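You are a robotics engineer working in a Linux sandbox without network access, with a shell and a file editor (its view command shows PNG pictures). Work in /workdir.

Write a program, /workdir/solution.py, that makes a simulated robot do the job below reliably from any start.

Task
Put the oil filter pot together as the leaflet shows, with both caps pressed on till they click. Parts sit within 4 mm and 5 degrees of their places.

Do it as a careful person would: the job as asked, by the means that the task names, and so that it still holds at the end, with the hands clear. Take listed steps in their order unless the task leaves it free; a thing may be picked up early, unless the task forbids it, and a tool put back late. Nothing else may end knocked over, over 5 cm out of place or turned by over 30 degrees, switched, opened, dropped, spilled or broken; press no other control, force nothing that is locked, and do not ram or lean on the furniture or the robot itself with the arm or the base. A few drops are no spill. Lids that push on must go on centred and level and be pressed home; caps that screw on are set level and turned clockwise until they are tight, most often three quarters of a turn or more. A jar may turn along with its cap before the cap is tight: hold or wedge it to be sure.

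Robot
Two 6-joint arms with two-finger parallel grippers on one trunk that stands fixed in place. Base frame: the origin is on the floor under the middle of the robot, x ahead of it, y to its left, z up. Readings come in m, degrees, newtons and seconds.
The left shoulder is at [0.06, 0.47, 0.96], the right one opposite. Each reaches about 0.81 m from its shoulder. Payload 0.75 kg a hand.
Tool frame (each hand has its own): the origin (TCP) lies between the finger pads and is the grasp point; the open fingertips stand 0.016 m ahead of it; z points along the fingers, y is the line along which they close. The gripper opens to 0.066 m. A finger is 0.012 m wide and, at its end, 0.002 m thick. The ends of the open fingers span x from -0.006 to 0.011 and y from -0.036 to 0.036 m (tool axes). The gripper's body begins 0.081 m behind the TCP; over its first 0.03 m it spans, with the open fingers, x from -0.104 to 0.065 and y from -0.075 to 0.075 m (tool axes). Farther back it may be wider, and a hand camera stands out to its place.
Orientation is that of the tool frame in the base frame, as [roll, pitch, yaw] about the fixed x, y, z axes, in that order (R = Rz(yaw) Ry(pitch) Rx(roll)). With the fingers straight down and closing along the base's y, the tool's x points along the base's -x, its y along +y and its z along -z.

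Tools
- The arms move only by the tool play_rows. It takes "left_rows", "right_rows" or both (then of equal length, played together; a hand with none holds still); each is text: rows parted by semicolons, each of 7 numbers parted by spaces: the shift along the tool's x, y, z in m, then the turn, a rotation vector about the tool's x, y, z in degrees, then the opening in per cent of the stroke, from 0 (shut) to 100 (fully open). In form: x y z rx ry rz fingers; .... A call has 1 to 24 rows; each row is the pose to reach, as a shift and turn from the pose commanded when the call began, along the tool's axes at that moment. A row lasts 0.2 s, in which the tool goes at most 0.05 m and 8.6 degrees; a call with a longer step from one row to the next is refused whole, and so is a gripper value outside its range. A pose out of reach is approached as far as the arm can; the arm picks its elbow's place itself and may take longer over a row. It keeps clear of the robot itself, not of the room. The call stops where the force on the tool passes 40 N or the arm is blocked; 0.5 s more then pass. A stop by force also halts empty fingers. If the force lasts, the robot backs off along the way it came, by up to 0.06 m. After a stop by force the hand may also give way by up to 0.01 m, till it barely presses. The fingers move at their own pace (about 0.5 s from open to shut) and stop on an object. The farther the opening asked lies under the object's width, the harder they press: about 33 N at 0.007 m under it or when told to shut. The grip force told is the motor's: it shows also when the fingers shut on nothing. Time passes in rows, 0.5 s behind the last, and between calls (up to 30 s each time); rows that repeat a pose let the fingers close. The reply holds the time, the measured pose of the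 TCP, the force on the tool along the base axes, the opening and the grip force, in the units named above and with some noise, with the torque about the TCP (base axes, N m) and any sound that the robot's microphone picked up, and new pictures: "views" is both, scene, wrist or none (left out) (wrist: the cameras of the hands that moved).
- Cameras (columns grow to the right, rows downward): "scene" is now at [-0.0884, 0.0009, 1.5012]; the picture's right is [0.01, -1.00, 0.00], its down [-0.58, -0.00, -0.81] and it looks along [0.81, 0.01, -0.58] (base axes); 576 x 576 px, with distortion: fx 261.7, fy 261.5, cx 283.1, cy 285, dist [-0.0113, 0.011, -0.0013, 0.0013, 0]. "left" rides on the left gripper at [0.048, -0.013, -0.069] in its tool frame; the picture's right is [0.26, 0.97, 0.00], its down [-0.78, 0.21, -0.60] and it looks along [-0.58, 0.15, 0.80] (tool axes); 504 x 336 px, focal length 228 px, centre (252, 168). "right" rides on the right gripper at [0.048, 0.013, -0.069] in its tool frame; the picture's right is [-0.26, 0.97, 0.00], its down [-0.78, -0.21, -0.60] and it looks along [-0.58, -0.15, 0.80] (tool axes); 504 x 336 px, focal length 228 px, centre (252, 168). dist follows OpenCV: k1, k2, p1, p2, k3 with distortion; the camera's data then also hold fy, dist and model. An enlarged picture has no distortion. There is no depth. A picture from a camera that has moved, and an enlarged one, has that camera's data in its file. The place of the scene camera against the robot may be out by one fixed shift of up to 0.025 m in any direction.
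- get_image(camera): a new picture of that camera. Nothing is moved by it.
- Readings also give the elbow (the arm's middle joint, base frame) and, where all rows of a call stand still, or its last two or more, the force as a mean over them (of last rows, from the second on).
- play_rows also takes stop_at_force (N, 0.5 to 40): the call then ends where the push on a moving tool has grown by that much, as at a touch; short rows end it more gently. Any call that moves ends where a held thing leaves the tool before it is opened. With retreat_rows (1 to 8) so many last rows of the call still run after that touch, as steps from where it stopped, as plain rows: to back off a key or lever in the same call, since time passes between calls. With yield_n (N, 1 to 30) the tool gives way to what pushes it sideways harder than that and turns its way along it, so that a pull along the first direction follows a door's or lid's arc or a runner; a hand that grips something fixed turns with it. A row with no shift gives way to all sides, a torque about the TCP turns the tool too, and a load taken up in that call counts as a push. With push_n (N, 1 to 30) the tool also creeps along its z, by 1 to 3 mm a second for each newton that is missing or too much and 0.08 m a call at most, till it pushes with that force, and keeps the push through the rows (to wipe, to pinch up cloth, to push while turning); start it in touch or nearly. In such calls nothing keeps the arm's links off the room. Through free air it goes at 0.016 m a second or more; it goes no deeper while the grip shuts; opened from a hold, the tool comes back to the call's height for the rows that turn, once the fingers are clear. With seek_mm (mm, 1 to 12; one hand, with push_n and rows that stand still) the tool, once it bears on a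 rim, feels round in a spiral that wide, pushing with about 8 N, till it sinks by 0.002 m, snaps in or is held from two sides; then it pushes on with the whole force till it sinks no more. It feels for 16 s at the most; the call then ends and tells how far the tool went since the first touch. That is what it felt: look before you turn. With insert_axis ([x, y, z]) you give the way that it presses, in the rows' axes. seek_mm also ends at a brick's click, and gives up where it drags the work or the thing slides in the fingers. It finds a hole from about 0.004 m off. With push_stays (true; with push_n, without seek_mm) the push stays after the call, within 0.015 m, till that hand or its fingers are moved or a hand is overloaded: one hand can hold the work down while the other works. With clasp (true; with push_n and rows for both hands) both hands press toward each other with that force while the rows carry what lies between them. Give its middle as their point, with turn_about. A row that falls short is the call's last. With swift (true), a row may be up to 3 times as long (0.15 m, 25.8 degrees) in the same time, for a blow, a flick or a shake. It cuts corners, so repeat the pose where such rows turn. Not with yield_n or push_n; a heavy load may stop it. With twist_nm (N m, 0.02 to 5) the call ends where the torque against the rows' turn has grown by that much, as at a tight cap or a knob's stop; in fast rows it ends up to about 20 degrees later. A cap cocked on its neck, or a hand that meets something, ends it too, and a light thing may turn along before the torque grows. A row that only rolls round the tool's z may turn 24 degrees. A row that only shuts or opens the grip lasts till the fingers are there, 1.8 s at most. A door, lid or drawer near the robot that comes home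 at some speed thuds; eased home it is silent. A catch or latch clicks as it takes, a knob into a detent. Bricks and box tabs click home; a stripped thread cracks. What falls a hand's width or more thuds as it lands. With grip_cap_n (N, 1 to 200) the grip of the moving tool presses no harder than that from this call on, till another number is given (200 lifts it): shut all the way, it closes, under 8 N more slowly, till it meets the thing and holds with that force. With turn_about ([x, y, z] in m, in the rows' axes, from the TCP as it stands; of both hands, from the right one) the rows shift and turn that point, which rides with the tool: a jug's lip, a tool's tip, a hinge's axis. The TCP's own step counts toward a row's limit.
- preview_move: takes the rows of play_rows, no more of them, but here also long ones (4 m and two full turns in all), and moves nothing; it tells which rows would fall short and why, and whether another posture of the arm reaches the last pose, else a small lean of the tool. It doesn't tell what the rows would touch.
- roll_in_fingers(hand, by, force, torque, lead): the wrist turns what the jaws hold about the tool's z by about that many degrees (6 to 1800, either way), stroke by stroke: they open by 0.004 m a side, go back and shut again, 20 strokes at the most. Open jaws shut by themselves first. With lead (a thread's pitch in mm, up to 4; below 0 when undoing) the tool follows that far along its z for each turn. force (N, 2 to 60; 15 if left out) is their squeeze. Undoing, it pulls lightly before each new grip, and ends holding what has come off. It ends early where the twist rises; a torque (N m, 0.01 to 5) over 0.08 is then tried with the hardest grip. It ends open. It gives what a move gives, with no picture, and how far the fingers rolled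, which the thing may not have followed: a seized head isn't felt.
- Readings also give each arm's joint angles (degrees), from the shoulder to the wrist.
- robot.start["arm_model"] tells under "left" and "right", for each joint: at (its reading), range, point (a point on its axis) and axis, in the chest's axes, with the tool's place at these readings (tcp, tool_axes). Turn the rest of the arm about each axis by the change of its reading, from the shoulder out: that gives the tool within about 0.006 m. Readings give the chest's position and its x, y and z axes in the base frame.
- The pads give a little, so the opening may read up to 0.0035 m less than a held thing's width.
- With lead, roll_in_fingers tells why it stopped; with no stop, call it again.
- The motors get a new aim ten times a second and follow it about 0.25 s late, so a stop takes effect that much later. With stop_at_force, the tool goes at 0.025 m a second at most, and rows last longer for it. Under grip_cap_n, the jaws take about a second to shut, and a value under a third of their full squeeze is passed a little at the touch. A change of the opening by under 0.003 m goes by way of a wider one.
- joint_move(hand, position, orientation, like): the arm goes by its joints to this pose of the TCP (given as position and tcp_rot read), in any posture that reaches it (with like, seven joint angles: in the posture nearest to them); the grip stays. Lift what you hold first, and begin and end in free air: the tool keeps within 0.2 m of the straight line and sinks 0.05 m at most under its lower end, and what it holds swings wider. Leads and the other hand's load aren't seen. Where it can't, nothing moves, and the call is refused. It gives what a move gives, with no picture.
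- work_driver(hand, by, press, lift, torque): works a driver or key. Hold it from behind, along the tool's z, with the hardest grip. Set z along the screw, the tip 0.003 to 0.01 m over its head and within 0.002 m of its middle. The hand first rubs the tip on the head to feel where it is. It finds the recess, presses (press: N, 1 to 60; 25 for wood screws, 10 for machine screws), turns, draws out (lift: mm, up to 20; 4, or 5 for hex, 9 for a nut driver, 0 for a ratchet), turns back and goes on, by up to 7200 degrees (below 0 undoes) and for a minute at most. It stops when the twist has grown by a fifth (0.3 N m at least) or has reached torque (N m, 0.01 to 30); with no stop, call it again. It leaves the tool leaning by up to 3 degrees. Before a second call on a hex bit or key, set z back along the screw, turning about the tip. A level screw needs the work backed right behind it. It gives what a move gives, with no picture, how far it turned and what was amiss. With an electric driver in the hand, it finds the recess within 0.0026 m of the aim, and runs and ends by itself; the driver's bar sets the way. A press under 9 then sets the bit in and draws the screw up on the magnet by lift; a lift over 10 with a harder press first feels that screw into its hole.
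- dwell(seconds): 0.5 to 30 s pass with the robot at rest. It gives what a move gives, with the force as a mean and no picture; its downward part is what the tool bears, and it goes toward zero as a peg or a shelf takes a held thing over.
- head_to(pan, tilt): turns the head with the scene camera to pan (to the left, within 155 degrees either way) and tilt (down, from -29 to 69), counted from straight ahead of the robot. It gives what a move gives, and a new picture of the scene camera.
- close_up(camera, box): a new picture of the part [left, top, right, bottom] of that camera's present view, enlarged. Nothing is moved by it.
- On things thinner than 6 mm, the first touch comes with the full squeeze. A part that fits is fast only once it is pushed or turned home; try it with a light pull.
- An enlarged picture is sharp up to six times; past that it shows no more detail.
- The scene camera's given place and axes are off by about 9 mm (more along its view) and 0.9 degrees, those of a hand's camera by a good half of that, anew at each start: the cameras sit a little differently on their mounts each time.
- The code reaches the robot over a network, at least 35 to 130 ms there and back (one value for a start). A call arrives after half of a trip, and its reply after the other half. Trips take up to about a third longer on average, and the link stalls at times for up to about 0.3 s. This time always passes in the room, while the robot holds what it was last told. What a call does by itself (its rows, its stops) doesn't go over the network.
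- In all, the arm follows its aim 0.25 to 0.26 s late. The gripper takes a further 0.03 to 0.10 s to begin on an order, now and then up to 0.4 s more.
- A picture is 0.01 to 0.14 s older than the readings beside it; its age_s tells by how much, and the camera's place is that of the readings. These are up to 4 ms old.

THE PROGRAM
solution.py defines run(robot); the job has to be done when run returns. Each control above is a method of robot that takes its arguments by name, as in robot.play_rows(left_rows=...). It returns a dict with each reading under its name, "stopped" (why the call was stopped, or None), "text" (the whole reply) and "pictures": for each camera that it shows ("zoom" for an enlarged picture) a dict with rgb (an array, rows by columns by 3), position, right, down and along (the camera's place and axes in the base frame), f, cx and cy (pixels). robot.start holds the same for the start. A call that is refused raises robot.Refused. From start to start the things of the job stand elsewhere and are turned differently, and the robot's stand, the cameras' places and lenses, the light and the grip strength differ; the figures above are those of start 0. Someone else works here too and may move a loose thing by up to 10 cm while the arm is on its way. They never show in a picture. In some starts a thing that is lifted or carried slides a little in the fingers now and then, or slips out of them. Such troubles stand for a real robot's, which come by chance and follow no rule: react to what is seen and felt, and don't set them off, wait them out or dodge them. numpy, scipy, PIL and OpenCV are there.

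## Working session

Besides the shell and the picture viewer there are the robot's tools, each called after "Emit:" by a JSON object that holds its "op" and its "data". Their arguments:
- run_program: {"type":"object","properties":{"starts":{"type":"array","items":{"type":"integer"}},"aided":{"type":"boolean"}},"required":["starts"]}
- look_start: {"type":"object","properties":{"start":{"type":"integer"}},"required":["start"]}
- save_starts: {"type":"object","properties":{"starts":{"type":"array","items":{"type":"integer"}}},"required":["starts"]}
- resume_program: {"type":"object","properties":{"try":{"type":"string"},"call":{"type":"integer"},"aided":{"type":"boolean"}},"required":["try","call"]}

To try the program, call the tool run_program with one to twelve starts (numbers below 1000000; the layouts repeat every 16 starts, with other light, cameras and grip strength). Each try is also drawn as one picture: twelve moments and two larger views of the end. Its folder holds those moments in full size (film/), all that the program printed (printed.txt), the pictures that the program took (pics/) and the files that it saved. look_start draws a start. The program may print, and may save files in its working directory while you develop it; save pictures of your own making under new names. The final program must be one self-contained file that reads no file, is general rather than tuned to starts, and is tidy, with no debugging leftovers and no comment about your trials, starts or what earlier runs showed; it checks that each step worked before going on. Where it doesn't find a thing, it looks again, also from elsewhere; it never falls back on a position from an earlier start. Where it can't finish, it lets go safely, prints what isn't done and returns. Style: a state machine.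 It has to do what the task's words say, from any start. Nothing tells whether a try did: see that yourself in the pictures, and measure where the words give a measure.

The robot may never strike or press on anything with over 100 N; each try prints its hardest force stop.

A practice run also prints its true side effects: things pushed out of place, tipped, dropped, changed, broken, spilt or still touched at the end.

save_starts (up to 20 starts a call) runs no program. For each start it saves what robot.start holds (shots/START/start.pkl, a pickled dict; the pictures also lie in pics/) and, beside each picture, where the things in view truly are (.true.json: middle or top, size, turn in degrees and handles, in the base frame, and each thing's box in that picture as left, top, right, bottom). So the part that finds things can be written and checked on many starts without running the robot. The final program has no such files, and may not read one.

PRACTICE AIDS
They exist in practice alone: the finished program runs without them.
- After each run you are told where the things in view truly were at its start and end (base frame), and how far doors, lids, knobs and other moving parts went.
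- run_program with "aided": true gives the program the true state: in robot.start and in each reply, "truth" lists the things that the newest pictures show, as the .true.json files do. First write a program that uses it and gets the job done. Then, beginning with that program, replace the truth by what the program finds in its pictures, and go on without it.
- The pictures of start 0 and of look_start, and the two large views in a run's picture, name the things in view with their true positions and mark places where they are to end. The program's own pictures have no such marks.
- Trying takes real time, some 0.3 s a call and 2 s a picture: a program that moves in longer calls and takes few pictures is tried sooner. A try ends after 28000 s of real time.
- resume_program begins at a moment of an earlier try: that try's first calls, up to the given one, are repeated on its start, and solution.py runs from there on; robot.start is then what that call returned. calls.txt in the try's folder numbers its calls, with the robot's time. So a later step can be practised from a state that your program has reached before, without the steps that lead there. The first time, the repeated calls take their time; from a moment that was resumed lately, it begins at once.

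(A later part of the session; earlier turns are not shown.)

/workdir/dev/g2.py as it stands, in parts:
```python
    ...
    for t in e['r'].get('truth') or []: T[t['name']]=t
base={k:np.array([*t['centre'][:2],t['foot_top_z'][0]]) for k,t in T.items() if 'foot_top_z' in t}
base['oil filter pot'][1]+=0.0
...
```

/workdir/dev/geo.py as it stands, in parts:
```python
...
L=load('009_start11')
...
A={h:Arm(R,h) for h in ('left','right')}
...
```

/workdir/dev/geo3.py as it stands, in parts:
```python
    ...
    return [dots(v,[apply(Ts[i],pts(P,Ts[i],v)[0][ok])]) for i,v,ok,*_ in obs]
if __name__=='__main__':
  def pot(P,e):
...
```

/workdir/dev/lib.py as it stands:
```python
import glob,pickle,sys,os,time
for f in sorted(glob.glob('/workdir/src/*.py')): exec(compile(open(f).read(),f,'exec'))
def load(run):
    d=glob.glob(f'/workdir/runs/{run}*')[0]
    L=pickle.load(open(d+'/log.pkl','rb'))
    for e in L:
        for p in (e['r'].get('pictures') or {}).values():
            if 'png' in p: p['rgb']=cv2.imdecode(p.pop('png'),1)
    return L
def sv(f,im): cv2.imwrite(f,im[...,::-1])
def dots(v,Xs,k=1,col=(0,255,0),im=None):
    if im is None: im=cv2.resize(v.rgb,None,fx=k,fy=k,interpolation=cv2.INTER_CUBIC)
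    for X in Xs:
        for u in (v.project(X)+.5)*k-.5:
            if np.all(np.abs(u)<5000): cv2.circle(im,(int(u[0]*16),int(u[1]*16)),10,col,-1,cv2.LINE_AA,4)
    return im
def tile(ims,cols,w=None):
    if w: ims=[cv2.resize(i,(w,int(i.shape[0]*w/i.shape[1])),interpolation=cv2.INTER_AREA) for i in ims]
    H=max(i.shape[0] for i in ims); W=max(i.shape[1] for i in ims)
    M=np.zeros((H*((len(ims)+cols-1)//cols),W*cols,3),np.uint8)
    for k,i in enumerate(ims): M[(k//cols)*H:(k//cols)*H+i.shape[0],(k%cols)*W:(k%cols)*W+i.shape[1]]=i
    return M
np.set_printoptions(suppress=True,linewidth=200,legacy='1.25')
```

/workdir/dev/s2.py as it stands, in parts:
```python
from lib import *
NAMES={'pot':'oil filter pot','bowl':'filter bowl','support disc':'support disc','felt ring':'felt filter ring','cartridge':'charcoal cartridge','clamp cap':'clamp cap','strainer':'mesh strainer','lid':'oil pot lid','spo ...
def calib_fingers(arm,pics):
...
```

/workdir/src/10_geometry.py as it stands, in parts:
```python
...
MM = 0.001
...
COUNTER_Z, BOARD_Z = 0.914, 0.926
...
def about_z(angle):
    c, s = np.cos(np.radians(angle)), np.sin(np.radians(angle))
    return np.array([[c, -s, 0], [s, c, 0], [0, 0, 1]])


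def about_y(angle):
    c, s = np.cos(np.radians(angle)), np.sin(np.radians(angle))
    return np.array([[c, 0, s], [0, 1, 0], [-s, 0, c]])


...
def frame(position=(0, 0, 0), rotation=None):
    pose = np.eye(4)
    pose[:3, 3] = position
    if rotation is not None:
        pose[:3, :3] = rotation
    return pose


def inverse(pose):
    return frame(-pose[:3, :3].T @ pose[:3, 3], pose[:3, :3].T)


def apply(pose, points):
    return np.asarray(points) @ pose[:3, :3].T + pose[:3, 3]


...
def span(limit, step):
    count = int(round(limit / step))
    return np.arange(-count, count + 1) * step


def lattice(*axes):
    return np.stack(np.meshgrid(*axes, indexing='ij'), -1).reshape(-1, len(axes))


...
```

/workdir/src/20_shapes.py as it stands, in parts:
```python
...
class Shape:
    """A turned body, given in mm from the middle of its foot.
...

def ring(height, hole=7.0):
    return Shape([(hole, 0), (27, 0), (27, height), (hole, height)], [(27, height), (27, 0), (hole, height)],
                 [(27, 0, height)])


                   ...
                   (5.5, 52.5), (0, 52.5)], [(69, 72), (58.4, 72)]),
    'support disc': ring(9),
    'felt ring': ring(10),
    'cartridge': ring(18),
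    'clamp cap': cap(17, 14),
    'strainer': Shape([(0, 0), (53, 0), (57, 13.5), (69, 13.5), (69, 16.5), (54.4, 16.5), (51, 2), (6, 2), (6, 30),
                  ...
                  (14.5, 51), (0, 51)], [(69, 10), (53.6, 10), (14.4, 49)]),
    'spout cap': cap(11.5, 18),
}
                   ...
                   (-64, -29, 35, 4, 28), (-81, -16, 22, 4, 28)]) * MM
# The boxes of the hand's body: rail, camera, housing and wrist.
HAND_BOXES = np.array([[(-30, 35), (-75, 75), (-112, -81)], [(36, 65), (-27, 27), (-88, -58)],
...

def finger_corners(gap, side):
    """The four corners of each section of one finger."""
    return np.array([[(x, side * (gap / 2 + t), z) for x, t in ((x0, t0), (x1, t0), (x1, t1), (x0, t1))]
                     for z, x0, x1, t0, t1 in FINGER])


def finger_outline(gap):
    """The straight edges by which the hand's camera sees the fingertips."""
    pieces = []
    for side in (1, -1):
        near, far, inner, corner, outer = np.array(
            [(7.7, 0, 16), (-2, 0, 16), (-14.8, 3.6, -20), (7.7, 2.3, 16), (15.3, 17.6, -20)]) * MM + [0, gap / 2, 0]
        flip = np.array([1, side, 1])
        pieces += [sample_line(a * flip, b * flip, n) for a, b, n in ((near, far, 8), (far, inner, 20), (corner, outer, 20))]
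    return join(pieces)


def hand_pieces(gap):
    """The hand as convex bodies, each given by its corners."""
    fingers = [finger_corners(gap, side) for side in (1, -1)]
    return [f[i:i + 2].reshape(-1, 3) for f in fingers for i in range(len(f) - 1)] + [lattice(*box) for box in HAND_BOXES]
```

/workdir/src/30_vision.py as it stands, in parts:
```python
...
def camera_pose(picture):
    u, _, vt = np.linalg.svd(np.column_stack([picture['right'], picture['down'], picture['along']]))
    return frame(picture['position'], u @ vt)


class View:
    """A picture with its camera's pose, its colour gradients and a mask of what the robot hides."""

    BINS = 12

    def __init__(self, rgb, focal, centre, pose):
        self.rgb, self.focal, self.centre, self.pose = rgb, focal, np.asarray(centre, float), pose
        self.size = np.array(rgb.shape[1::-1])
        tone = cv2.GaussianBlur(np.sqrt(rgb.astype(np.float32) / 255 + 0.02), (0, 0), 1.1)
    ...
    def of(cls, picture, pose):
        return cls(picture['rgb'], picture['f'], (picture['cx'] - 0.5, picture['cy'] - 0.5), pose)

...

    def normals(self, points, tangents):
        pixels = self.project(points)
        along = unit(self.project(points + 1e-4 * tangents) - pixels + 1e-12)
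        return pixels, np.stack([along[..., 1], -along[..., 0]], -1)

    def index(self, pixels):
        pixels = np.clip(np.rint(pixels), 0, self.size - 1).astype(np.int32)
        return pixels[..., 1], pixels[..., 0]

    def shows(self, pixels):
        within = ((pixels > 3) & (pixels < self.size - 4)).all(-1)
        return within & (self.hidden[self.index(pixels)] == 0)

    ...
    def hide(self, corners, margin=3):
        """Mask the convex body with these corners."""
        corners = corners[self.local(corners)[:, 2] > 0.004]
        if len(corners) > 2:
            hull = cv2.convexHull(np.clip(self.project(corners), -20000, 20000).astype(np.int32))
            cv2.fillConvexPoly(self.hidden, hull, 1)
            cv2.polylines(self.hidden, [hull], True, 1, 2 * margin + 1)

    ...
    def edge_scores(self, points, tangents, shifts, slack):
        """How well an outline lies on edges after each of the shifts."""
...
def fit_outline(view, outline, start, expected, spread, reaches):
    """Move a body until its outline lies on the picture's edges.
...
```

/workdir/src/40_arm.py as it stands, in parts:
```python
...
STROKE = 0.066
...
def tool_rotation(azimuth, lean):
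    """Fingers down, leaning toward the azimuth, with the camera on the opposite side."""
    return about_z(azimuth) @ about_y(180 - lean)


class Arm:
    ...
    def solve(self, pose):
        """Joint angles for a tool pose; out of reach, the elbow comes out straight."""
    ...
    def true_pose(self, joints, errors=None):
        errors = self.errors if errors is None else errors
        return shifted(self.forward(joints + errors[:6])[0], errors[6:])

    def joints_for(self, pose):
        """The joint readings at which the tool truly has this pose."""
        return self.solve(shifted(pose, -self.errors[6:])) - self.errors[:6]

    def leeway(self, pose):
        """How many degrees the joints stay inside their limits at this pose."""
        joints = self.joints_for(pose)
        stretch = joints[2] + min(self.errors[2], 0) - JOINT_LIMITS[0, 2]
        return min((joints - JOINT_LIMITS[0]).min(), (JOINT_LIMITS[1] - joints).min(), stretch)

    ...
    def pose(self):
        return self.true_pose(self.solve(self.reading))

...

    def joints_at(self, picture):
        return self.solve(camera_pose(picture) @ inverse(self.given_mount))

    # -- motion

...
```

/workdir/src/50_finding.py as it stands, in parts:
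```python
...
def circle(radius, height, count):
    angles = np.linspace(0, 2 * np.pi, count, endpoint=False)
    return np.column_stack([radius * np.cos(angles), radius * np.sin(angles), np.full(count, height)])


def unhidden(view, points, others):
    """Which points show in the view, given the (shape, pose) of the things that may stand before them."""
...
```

View /tmp/a.png

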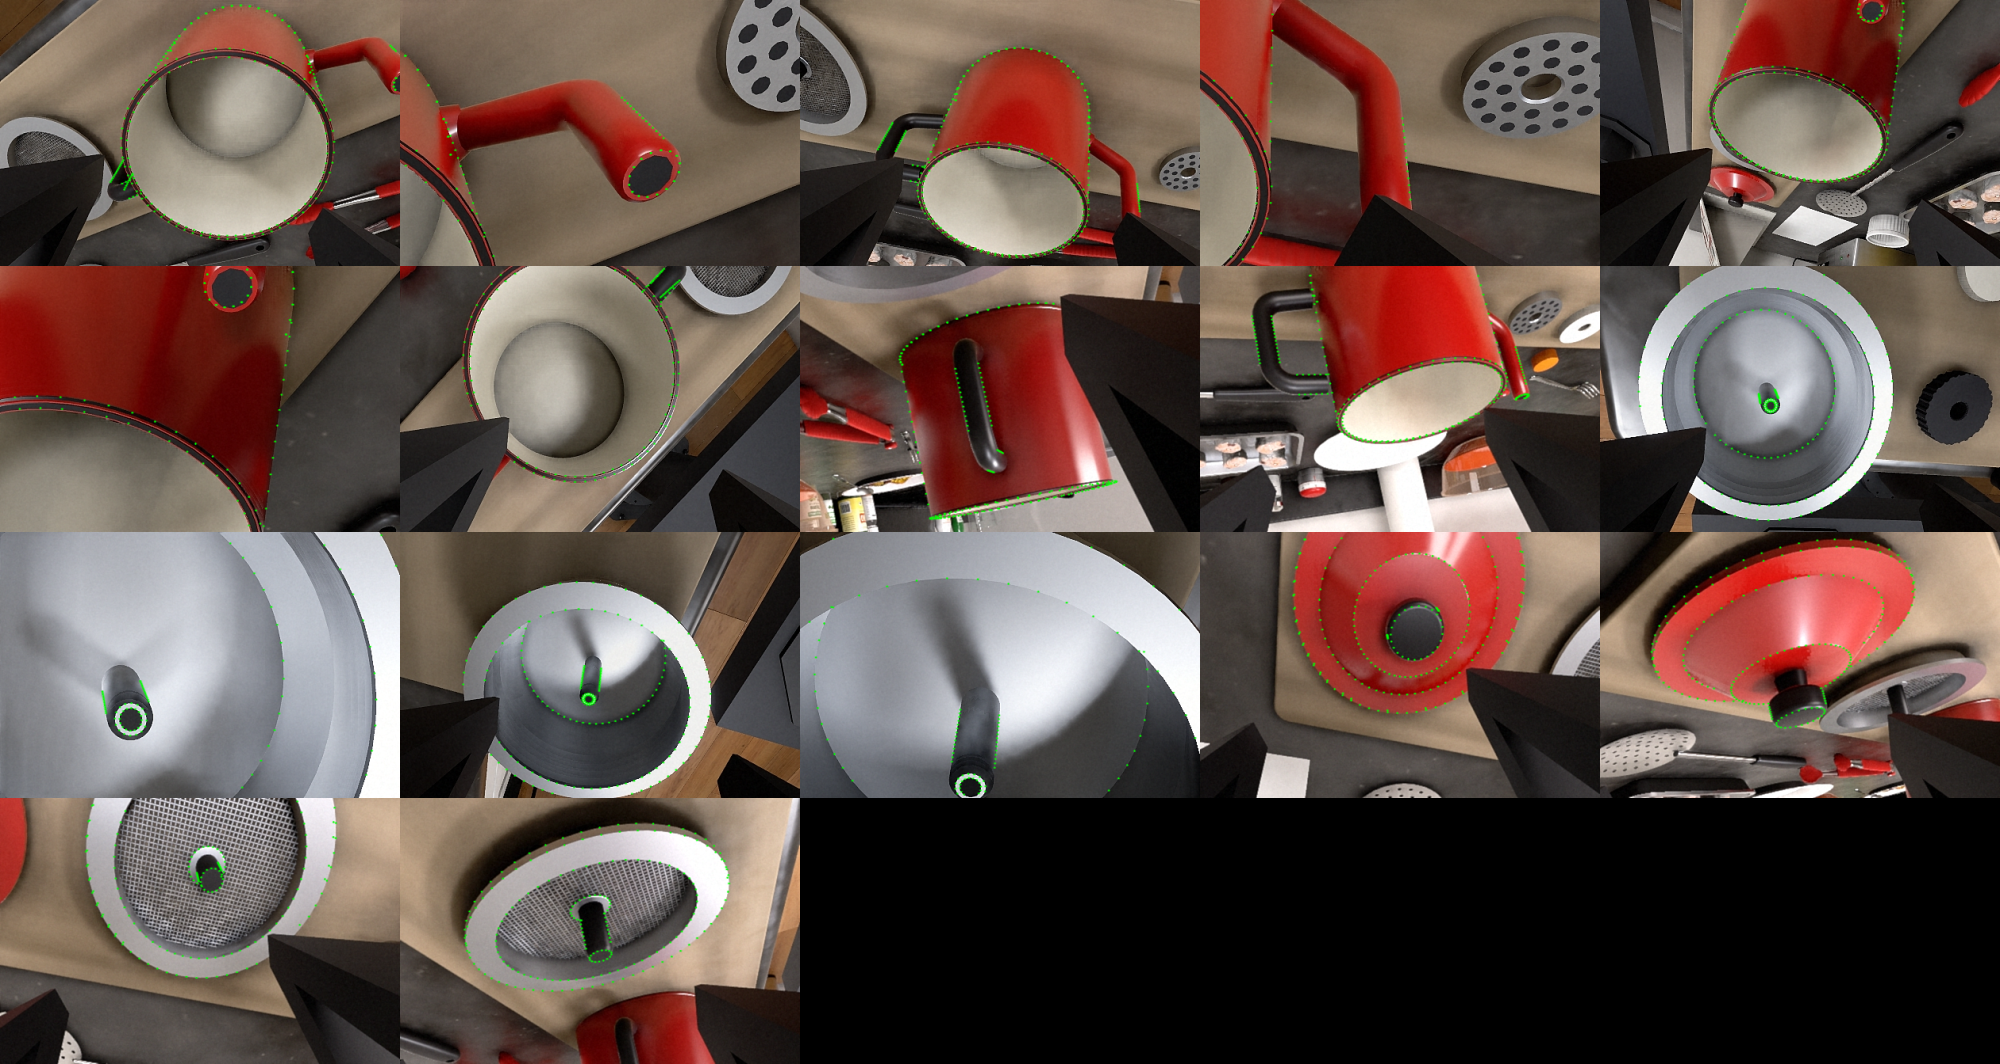

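```bash
cd /workdir/dev; cat > fg.py <<'EOF'
from geo import *
ims=[]
gap=None
for k,e in enumerate(L[:14]):
    if 'left_finger_gap' in e['r']: gap=e['r']['left_finger_gap']
    if e['name']=='get_image':
        a=A[e['kw']['camera']]; g=gap if a.side=='left' else .066
        v=View.of(list(e['r']['pictures'].values())[0],a.mount)
        im=cv2.resize((255*(v.rgb/255.)**.5).astype(np.uint8),None,fx=2,fy=2,interpolation=cv2.INTER_CUBIC)
        for c in hand_pieces(g)[:-4]: v.hide(c,0)
        cs,_=cv2.findContours(cv2.resize(v.hidden,None,fx=2,fy=2),cv2.RETR_LIST,cv2.CHAIN_APPROX_NONE); cv2.drawContours(im,cs,-1,(255,0,0),1)
        dots(v,[finger_outline(g)[0]],2,im=im); ims.append(im); print(k,g)
sv('/tmp/a.png',tile(ims[:4],2,900))
EOF
python3 fg.py
```

```text
  fingers [-0.1  4.5 -0.8] 0.86
  fingers [-0.1  4.5 -0.6] 0.76
  fingers [ 2.6 -3.3  2.5] 0.95
  fingers [ 2.6 -3.3  2.9] 0.92
2 0.0659
5 0.066
8 0.0359
10 0.0081
12 0.0659
```

View /tmp/a.png

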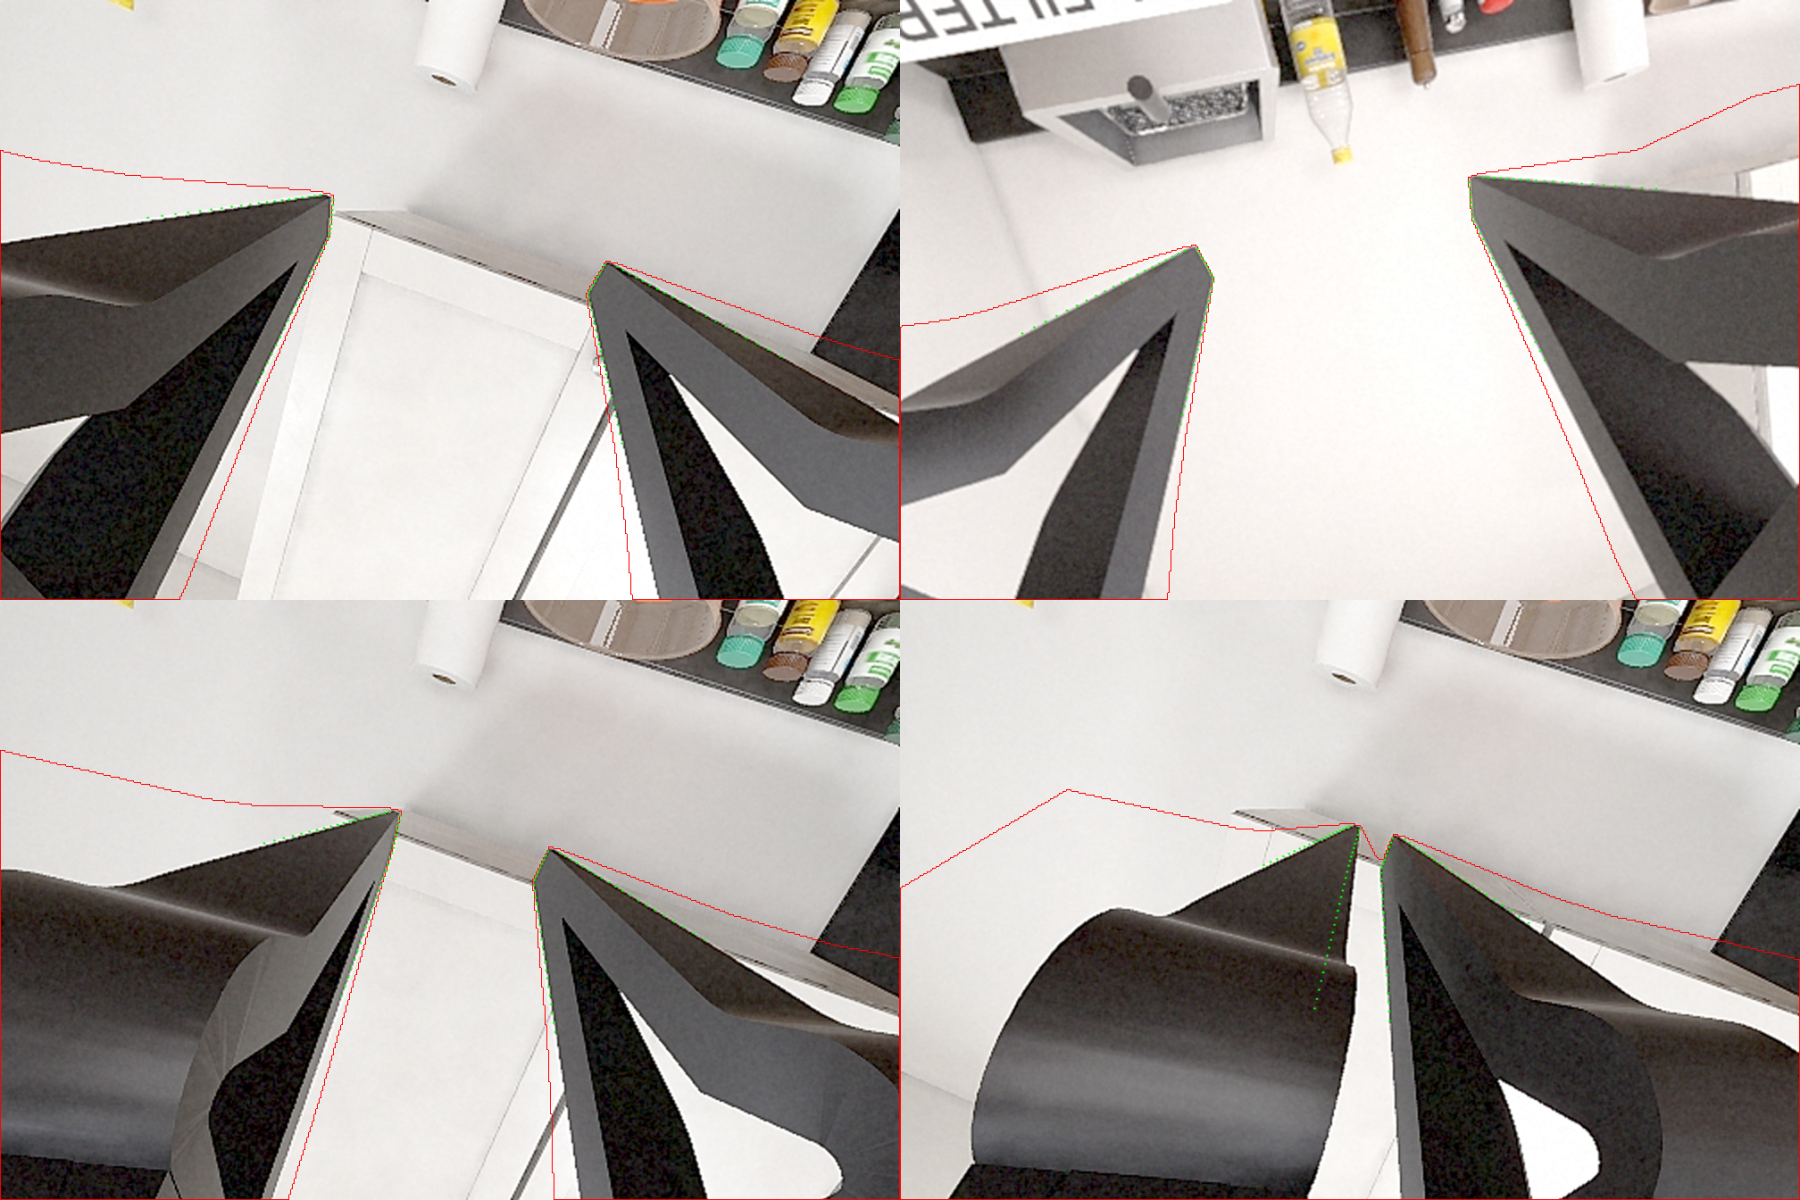

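```bash
cd /workdir/dev; cat > fg2.py <<'EOF'
import lib
from geo import *
D=[];gap=None
for k,e in enumerate(L[:12]):
    if 'left_finger_gap' in e['r']: gap=e['r']['left_finger_gap']
    if e['name']=='get_image':
        a=A[e['kw']['camera']]; g=gap if a.side=='left' else .066
        v=View.of(list(e['r']['pictures'].values())[0],a.mount)
        for c in hand_pieces(g)[:-4]: v.hide(c,2)
        old=v.hidden.copy(); dark=(v.rgb.max(2)<120)&(old>0)
        ok=np.ones_like(dark)
        if a.side=='left': ok[:200,440:]=0
        D.append((v,g,dark&ok,ok&~dark))
F=np.array([(16,-2,8,0,2.5),(-20,-14.5,15.5,3,17.6),(-30,-19,18,4,21),(-36,-22,24,4,23),(-46,-29,28,4,27),(-56,-29,28,4,28),(-64,-27,24,4,28),(-81,-16,16,4,28)],float)
def cost(F):
    lib.FINGER=F*MM; c=0
    for v,g,dark,light in D:
        v.hidden[:]=0
        for p in hand_pieces(g)[:-4]: v.hide(p,0)
        h=v.hidden>0; c+=10*(dark&~h).sum()+(light&h).sum()
    return c+3*((F-F0)**2).sum()
F0=F.copy(); best=cost(F)
for st in (2,2,1,1,1,.5,.5):
    for i in range(1,len(F)):
        for j in (1,2,3,4):
            for s in (st,-st):
                while True:
                    G=F.copy(); G[i,j]+=s; c=cost(G)
                    if c<best: best,F=c,G
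                    else: break
print(best);print(F); cost(F); ims=[]
for v,g,*_ in D:
    im=(255*(v.rgb/255.)**.5).astype(np.uint8); cs,_=cv2.findContours(v.hidden,cv2.RETR_LIST,cv2.CHAIN_APPROX_NONE); cv2.drawContours(im,cs,-1,(255,0,0),1); ims.append(im)
sv('/tmp/a.png',tile(ims,2))
EOF
python3 fg2.py
```

```text
  fingers [-0.1  4.5 -0.8] 0.86
  fingers [-0.1  4.5 -0.6] 0.76
  fingers [ 2.6 -3.3  2.5] 0.95
  fingers [ 2.6 -3.3  2.9] 0.92
57980.0
[[ 16.   -2.    8.    0.    2.5]
 [-20.  -14.   19.5   3.   14.6]
 [-30.  -18.   23.5   4.   23. ]
 [-36.  -19.   28.5   4.   23. ]
 [-46.  -22.   33.5   5.   23. ]
 [-56.  -26.5  22.5   6.5  28. ]
 [-64.  -27.   13.    9.   27.5]
 [-81.  -16.   16.    4.   28. ]]
```

View /tmp/a.png

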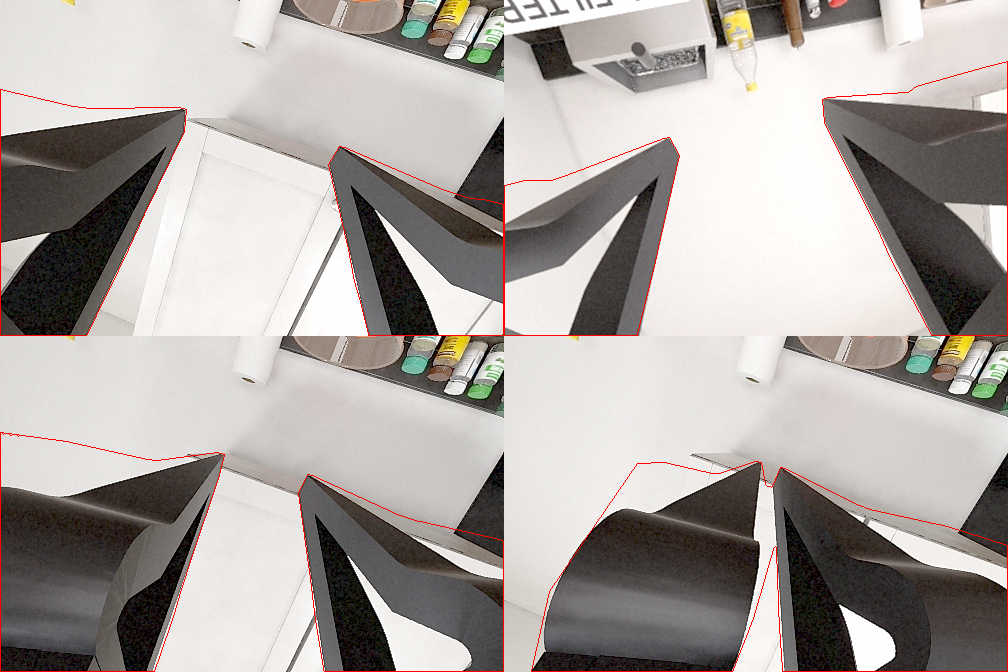

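```bash
cd /workdir/dev; python3 - <<'EOF'
s=open('fg2.py').read()
s=s.replace("dark=(v.rgb.max(2)<120)&(old>0)","dark=cv2.morphologyEx(((v.rgb.max(2)<90)&(old>0)).astype(np.uint8),cv2.MORPH_OPEN,np.ones((5,5)))>0").replace("ok[:200,440:]=0","ok[:260,420:]=0").replace("10*(dark","6*(dark")
s=s.replace("c+3*((F","c+8*((F")
open('fg2.py','w').write(s)
EOF
python3 fg2.py | tail -9
```

```text
27489.0
[[ 16.   -2.    8.    0.    2.5]
 [-20.  -14.   15.5   3.   15.6]
 [-30.  -17.   18.    4.   20. ]
 [-36.  -19.   18.    4.5  24. ]
 [-46.  -24.5  26.5   6.   27. ]
 [-56.  -28.   24.5   7.   27. ]
 [-64.  -27.   17.5   9.   26. ]
 [-81.  -16.   16.    4.   28. ]]
```

View /tmp/a.png

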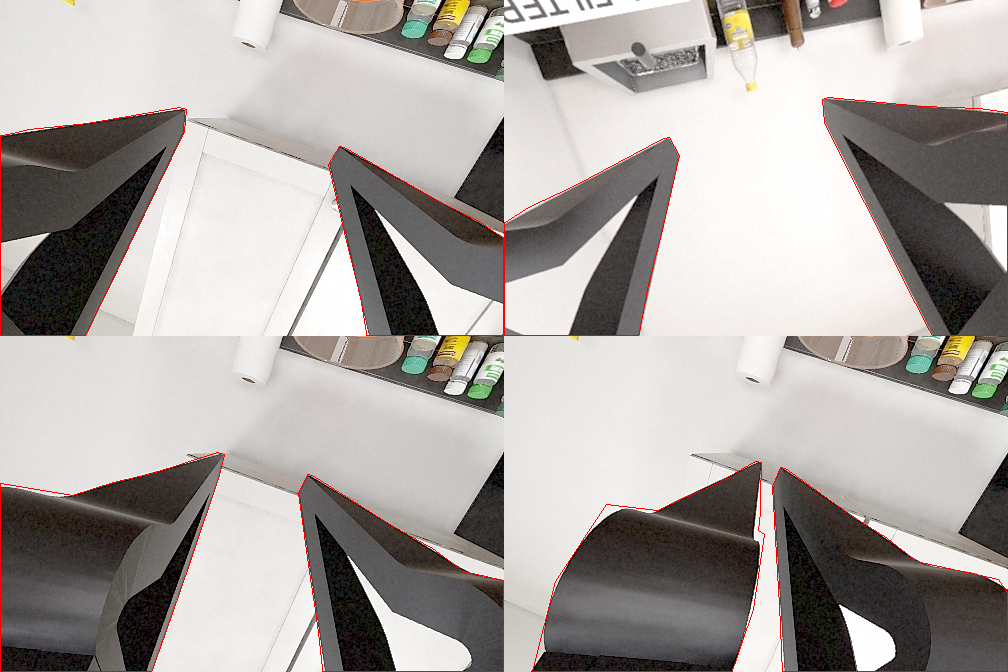

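```bash
cd /workdir && python3 - <<'EOF'
s=open('src/20_shapes.py').read()
a=s.index("def ring("); b=s.index("# The boxes of the hand")
s=s[:a]+'''def ring(height, radius=27.0):
    return Shape([(7.5, 0), (27, 0), (27, height), (7.5, height)], [(radius, height), (radius, 0), (7.5, height)],
                 [(radius, 0, height)])


def cap(radius, height):
    return Shape([(0, 0), (radius, 0), (radius, height), (0, height)], [(radius, height - 0.5), (radius, 0.5)],
                 [(radius, 0, height)])


SPOUT_OUT, SPOUT_TOP = 105, 116
SHAPES = {
    'pot': Shape([(0, 0), (62, 0), (65.5, 3), (65.5, 124.5), (62.2, 124.5), (62.2, 3), (0, 3)],
                 [(62.2, 124.5), (66, 124), (65, 2.5)], [(65.5, 6, 118)],
                 [((66, 0, 22), (SPOUT_OUT, 0, 55), 7), ((SPOUT_OUT, 0, 55), (SPOUT_OUT, 0, SPOUT_TOP - 6), 7),
                  ((-66, 0, 30), (-104, 0, 35), 6.6), ((-108.5, 0, 40), (-108.5, 0, 93), 6.6),
                  ((-66, 0, 101), (-102, 0, 101), 6.6)]),
    'bowl': Shape([(0, 0), (53, 0), (60.5, 34), (60.5, 69), (69, 69), (69, 72), (58.1, 72), (58.1, 34), (51, 4), (6, 4),
                   (6, 46), (4, 52.3), (0, 52.3)], [(69, 72), (58.1, 72), (51, 4), (4, 52.3)], [(6, 8, 42)]),
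    'support disc': ring(9),
    'felt ring': ring(10),
    'cartridge': ring(18, 26.5),
    'clamp cap': cap(17, 14),
    'strainer': Shape([(0, 0), (53, 0), (56.5, 13.5), (69, 13.5), (69, 16.5), (53.8, 16.5), (51, 2), (6.7, 2), (6.7, 30),
                       (0, 30)], [(69, 16.5), (53.8, 16.5), (10.9, 2)], [(6.7, 5, 27)]),
    'lid': Shape([(0, 0), (52, 0), (52, 7.1), (69, 7.1), (69, 10.2), (53.8, 10.2), (32.7, 28.5), (8, 28.5), (8, 38),
                  (14.7, 38), (14.7, 51), (0, 51)], [(69, 10.2), (53.8, 10.2), (14.3, 49.5)], [(14.7, 39, 49)]),
    'spout cap': cap(11.5, 18),
}

# A finger's sections in the tool frame: z, least and most x, and how far its two faces lie outside the opening.
FINGER = np.array([(16, -2, 8, 0, 2.5), (-20, -14, 15.5, 3, 16), (-36, -19, 19, 4, 24), (-46, -25, 27, 6, 27),
                   (-56, -28, 26, 7, 27), (-81, -20, 12, 8, 28)]) * MM
'''+s[b:]
open('src/20_shapes.py','w').write(s)
EOF
cat > src/45_hand.py <<'EOF'


class Hand(Arm):
    """An arm with its camera and gripper."""

    FOCAL, PICTURE = 227.5, np.array([504, 336])

    def camera_for(self, pose):
        """What the camera would take in, with the tool at this pose."""
        return Lens(self.FOCAL, self.PICTURE / 2, self.PICTURE, pose @ self.mount)

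    def look(self, points=None, margin=12):
        """A picture, enlarged to these points if there are any."""
        half = self.PICTURE / 2
        if points is not None:
            pixels = np.clip(self.camera_for(self.pose).project(points), 0, self.PICTURE)
            half = half * np.clip(((np.ptp(pixels, axis=0) / 2 + margin) / half).max(), 1 / 6, 1)
        if half[1] > 0.45 * self.PICTURE[1]:
            return self.view_of(self.robot.get_image(camera=self.side)['pictures'][self.side], self.gap)
        half = np.ceil(half[1] / 2) * np.array([3, 2])
        middle = np.rint(np.clip((pixels.min(0) + pixels.max(0)) / 2, half, self.PICTURE - half))
        box = [int(n) for n in (*(middle - half), *(middle + half))]
        return self.view_of(self.robot.close_up(camera=self.side, box=box)['pictures']['zoom'], self.gap)

    def view_of(self, picture, gap):
        joints = self.solve(camera_pose(picture) @ inverse(self.given_mount))
        view = View(picture, self.true_pose(joints) @ self.mount, self, joints)
        for piece in finger_pieces(gap):
            view.hide(apply(view.tool, piece))
        return view

    def find_fingers(self, view, known):
        """Place the camera on the hand by where it sees the open fingertips. Tells whether it saw them."""
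        points, tangents = finger_outline(STROKE)
        view.pose, view.hidden[:] = self.mount, 0
        start = np.eye(4)
        if not known:
            shifts = lattice(span(0.021, 0.0015), span(0.015, 0.0015), span(0.027, 0.0015))
            start = frame(shifts[view.edge_scores(points, tangents, shifts, 2).argmax()])

        def outline(pose):
            shown = view.shows(view.project(apply(pose, points)))
            return points[shown], tangents[shown], shown.mean()

        fit = fit_outline(view, outline, start, np.eye(4), [0.01] * 6, [5, 4, 3, 2, 2])
        if fit.support > 0.6:
            self.mount = inverse(fit.pose) @ self.mount
        return fit.support > 0.6
EOF
python3 - <<'EOF'
s=open('/workdir/src/30_vision.py').read()
a=s.index("class View:"); b=s.index("    def normals(")
s=s[:a]+'''class Lens:
    """A pinhole camera at some pose."""

    def __init__(self, focal, centre, size, pose):
        self.focal, self.centre, self.size, self.pose = focal, np.array(centre), np.array(size), pose

    @property
    def eye(self):
        return self.pose[:3, 3]

    def local(self, points):
        return (points - self.eye) @ self.pose[:3, :3]

    def project(self, points):
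        p = self.local(points)
        return self.centre + self.focal * p[..., :2] / np.maximum(p[..., 2:], 1e-3)

    def pixel_size(self, point):
        return max(self.local(point)[2], 0.03) / self.focal

    def frames(self, pixels, border=3):
        return ((pixels > border) & (pixels < self.size - 1 - border)).all(-1)


class View(Lens):
    """A hand's picture, with its colour gradients and a mask of what the robot hides."""

    BINS = 12

    def __init__(self, picture, pose, hand, joints):
        self.rgb, self.hand, self.joints = picture['rgb'], hand, joints
        super().__init__(picture['f'], (picture['cx'] - 0.5, picture['cy'] - 0.5), self.rgb.shape[1::-1], pose)
        tone = cv2.GaussianBlur(np.sqrt(self.rgb.astype(np.float32) / 255 + 0.02), (0, 0), 1.1)
        self.gx = cv2.Sobel(tone, cv2.CV_32F, 1, 0, scale=1 / 8)
        self.gy = cv2.Sobel(tone, cv2.CV_32F, 0, 1, scale=1 / 8)
        self.grain = max(0.002, float(np.percentile(np.sqrt((self.gx ** 2 + self.gy ** 2).sum(2))[::3, ::3], 35)))
        self.hidden = np.zeros(self.rgb.shape[:2], np.uint8)
        self._maps = {}

    @property
    def tool(self):
        return self.pose @ inverse(self.hand.mount)

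'''+s[b:]
s=s.replace('''        within = ((pixels > 3) & (pixels < self.size - 4)).all(-1)
        return within & (self.hidden[self.index(pixels)] == 0)''','''        return self.frames(pixels) & (self.hidden[self.index(pixels)] == 0)''')
open('/workdir/src/30_vision.py','w').write(s)
s=open('/workdir/src/20_shapes.py').read()
a=s.index("def finger_corners"); b=s.index("def finger_outline")
s=s[:a]+'''def finger_pieces(gap):
    """The fingers as convex bodies, each given by its corners."""
    pieces = []
    for side in (1, -1):
        sections = [lattice((x0, x1), side * (gap / 2 + np.array([t0, t1])), [z]) for z, x0, x1, t0, t1 in FINGER]
        pieces += [np.vstack(pair) for pair in zip(sections, sections[1:])]
    return pieces


'''+s[b:]
s=s[:s.index("\n\ndef hand_pieces")]
open('/workdir/src/20_shapes.py','w').write(s)
s=open('/workdir/src/40_arm.py').read()
s=s.replace('''    def joints_at(self, picture):
        return self.solve(camera_pose(picture) @ inverse(self.given_mount))

''','')
open('/workdir/src/40_arm.py','w').write(s)
EOF
cat > dev/cover.py <<'EOF'
from lib import *
import json
NAMES={'pot':'oil filter pot','bowl':'filter bowl','support disc':'support disc','felt ring':'felt filter ring','cartridge':'charcoal cartridge','clamp cap':'clamp cap','strainer':'mesh strainer','lid':'oil pot lid','spout cap':'spout cap','board':'oil pot board'}
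def truth_poses(T):
    out={}
    for n,t in NAMES.items():
        if t not in T: continue
        t=T[t]; c=np.array(t['centre'])
        if n=='board': out[n]=frame([*c[:2],BOARD_Z],about_z(t['yaw']+90)); continue
        R=np.eye(3)
        if n=='pot': R=about_z(t['yaw']+180); c=c+R[:,0]*.0023
        if t['tilt']:
            bx=T['oil pot board']['centre'][0] if 'oil pot board' in T else T['oil filter pot']['centre'][0]
            R=about_y(t['tilt']*np.sign(c[0]-bx)); out[n]=frame(c-R[:,2]*SHAPES[n].height/2,R)
        else: out[n]=frame([*c[:2],t['foot_top_z'][0]],R)
    return out
def layout(k):
    T={}
    for f in glob.glob(f'/workdir/shots/{k}/pics/*.true.json'):
        for t in json.load(open(f))['things']: T[t['name']]=t
    if k==7: T['oil pot board']=dict(centre=[.495,.0,.92],yaw=-90)
    return truth_poses(T)
if __name__=='__main__':
    class Rb: start=load('008_start9')[0]['r']
    LY=[layout(k) for k in range(16)]; rng=np.random.default_rng(0)
    for side,names,count in (('left',('pot','bowl'),5),('right',('pot','strainer','lid'),4)):
        h=Hand(Rb,side); pic=Rb.start['pictures'][side]; v=h.view_of(pic,STROKE)
        cands=[]
        while len(cands)<260:
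            p=np.array([rng.uniform(.28,.58),rng.uniform(.05,.65) if side=='left' else rng.uniform(-.3,.0),rng.uniform(1.14,1.22)]).round(2); az=int(rng.integers(-18,18)*10); le=int(rng.integers(-5,7)*5)
            P=frame(p,tool_rotation(az,le)); j=h.joints_for(P)
            if h.leeway(P)>8 and abs(j[5])<150 and (side=='left' or p[1]>-.24 or p[2]>1.2): cands.append((*p,az,le))
        cells=[];big=[]
        for c in cands:
            v.pose=frame(c[:3],tool_rotation(*c[3:]))@h.mount; a=[];b=[]
            for Ly in LY:
                B=Ly['board']; g=apply(B,lattice(span(.13,.043),np.arange(-.08,.46,.045),[.005])); g=g[(g[:,1]>.04)&(np.linalg.norm((g-Ly['pot'][:3,3])[:,:2],axis=1)>.1)&(np.linalg.norm((g-Ly['bowl'][:3,3])[:,:2],axis=1)>.11)]
                if side=='left':
                    ok=unhidden(v,g,[(SHAPES[n],Ly[n]) for n in('pot','bowl')])&(np.linalg.norm(g-v.eye,axis=1)<.45)
                    for d in ((.02,0,0),(-.02,0,0),(0,.02,0),(0,-.02,0)): ok&=v.shows(v.project(g+d))
                    a.append(ok)
                for n in names:
                    S=SHAPES[n]; X=apply(Ly[n],circle(*S.rims[0],16)); b.append(v.shows(v.project(X)).mean()>.7 and np.linalg.norm(X.mean(0)-v.eye)<.45)
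            cells.append(np.concatenate(a) if a else np.zeros(1)); big.append(b)
        cells=np.array(cells,float);big=np.array(big,float)
        def val(s): c=cells[s].sum(0);b=big[s].sum(0); return (1-.2**c).mean()*2+(1-.45**b).mean()
        best=None
        for t in range(6):
            s=list(rng.integers(0,len(cands),count))
            for it in range(3):
                for i in range(count): s[i]=max(range(len(cands)),key=lambda j:val(s[:i]+[j]+s[i+1:])-(j in s[:i]+s[i+1:]))
            if best is None or val(s)>val(best): best=s
        print(side,val(best),(cells[best].sum(0)>0).mean(),(cells[best].sum(0)>1).mean(),[np.bincount(b.astype(int)) for b in big[best].sum(0).reshape(16,-1).T])
        for i in best: print('  ',cands[i],h.joints_for(frame(cands[i][:3],tool_rotation(*cands[i][3:]))).round(),big[i].reshape(16,-1).mean(0).round(1))
EOF
cd dev && time python3 cover.py
```

```text
left 2.624813646320094 0.9871495327102804 0.7616822429906542 [array([0, 2, 9, 5]), array([ 0,  3, 13])]
   (0.48, 0.31, 1.15, -80, 10) [ 17.  20.  45.   9. 110. -59.] [0.8 0. ]
   (0.4, 0.38, 1.17, -90, 0) [ 15.   3.  65.   0. 112. -75.] [0.7 0.2]
   (0.47, 0.38, 1.19, 100, -20) [  3.  15.  47.  21. 112. 112.] [0.  0.9]
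   (0.34, 0.3, 1.18, -90, 30) [ 14. -11.  84.  29.  98. -70.] [0.8 0. ]
   (0.39, 0.37, 1.16, 50, -10) [ 12.   3.  67.  10. 114.  65.] [0.  0.7]
right 0.8077494791666666 0.0 0.0 [array([ 0,  1, 15]), array([0, 0, 4, 8, 4]), array([ 1,  0, 15])]
   (0.28, -0.23, 1.18, 20, 15) [ 52. -11.  80.  -8.  98.  30.] [0.  0.9 0.9]
   (0.32, -0.15, 1.14, 70, 0) [ 51.  14.  56.   0. 110. -19.] [0.9 0.8 0. ]
   (0.32, -0.23, 1.2, 0, 15) [ 49.  -2.  66. -12. 106.  45.] [0.  0.8 0.9]
   (0.41, -0.17, 1.14, 80, 15) [ 36.  16.  54.  10.  99. -41.] [1.  0.5 0. ]
real	0m9.651s
user	0m9.592s
sys	0m0.168s
```

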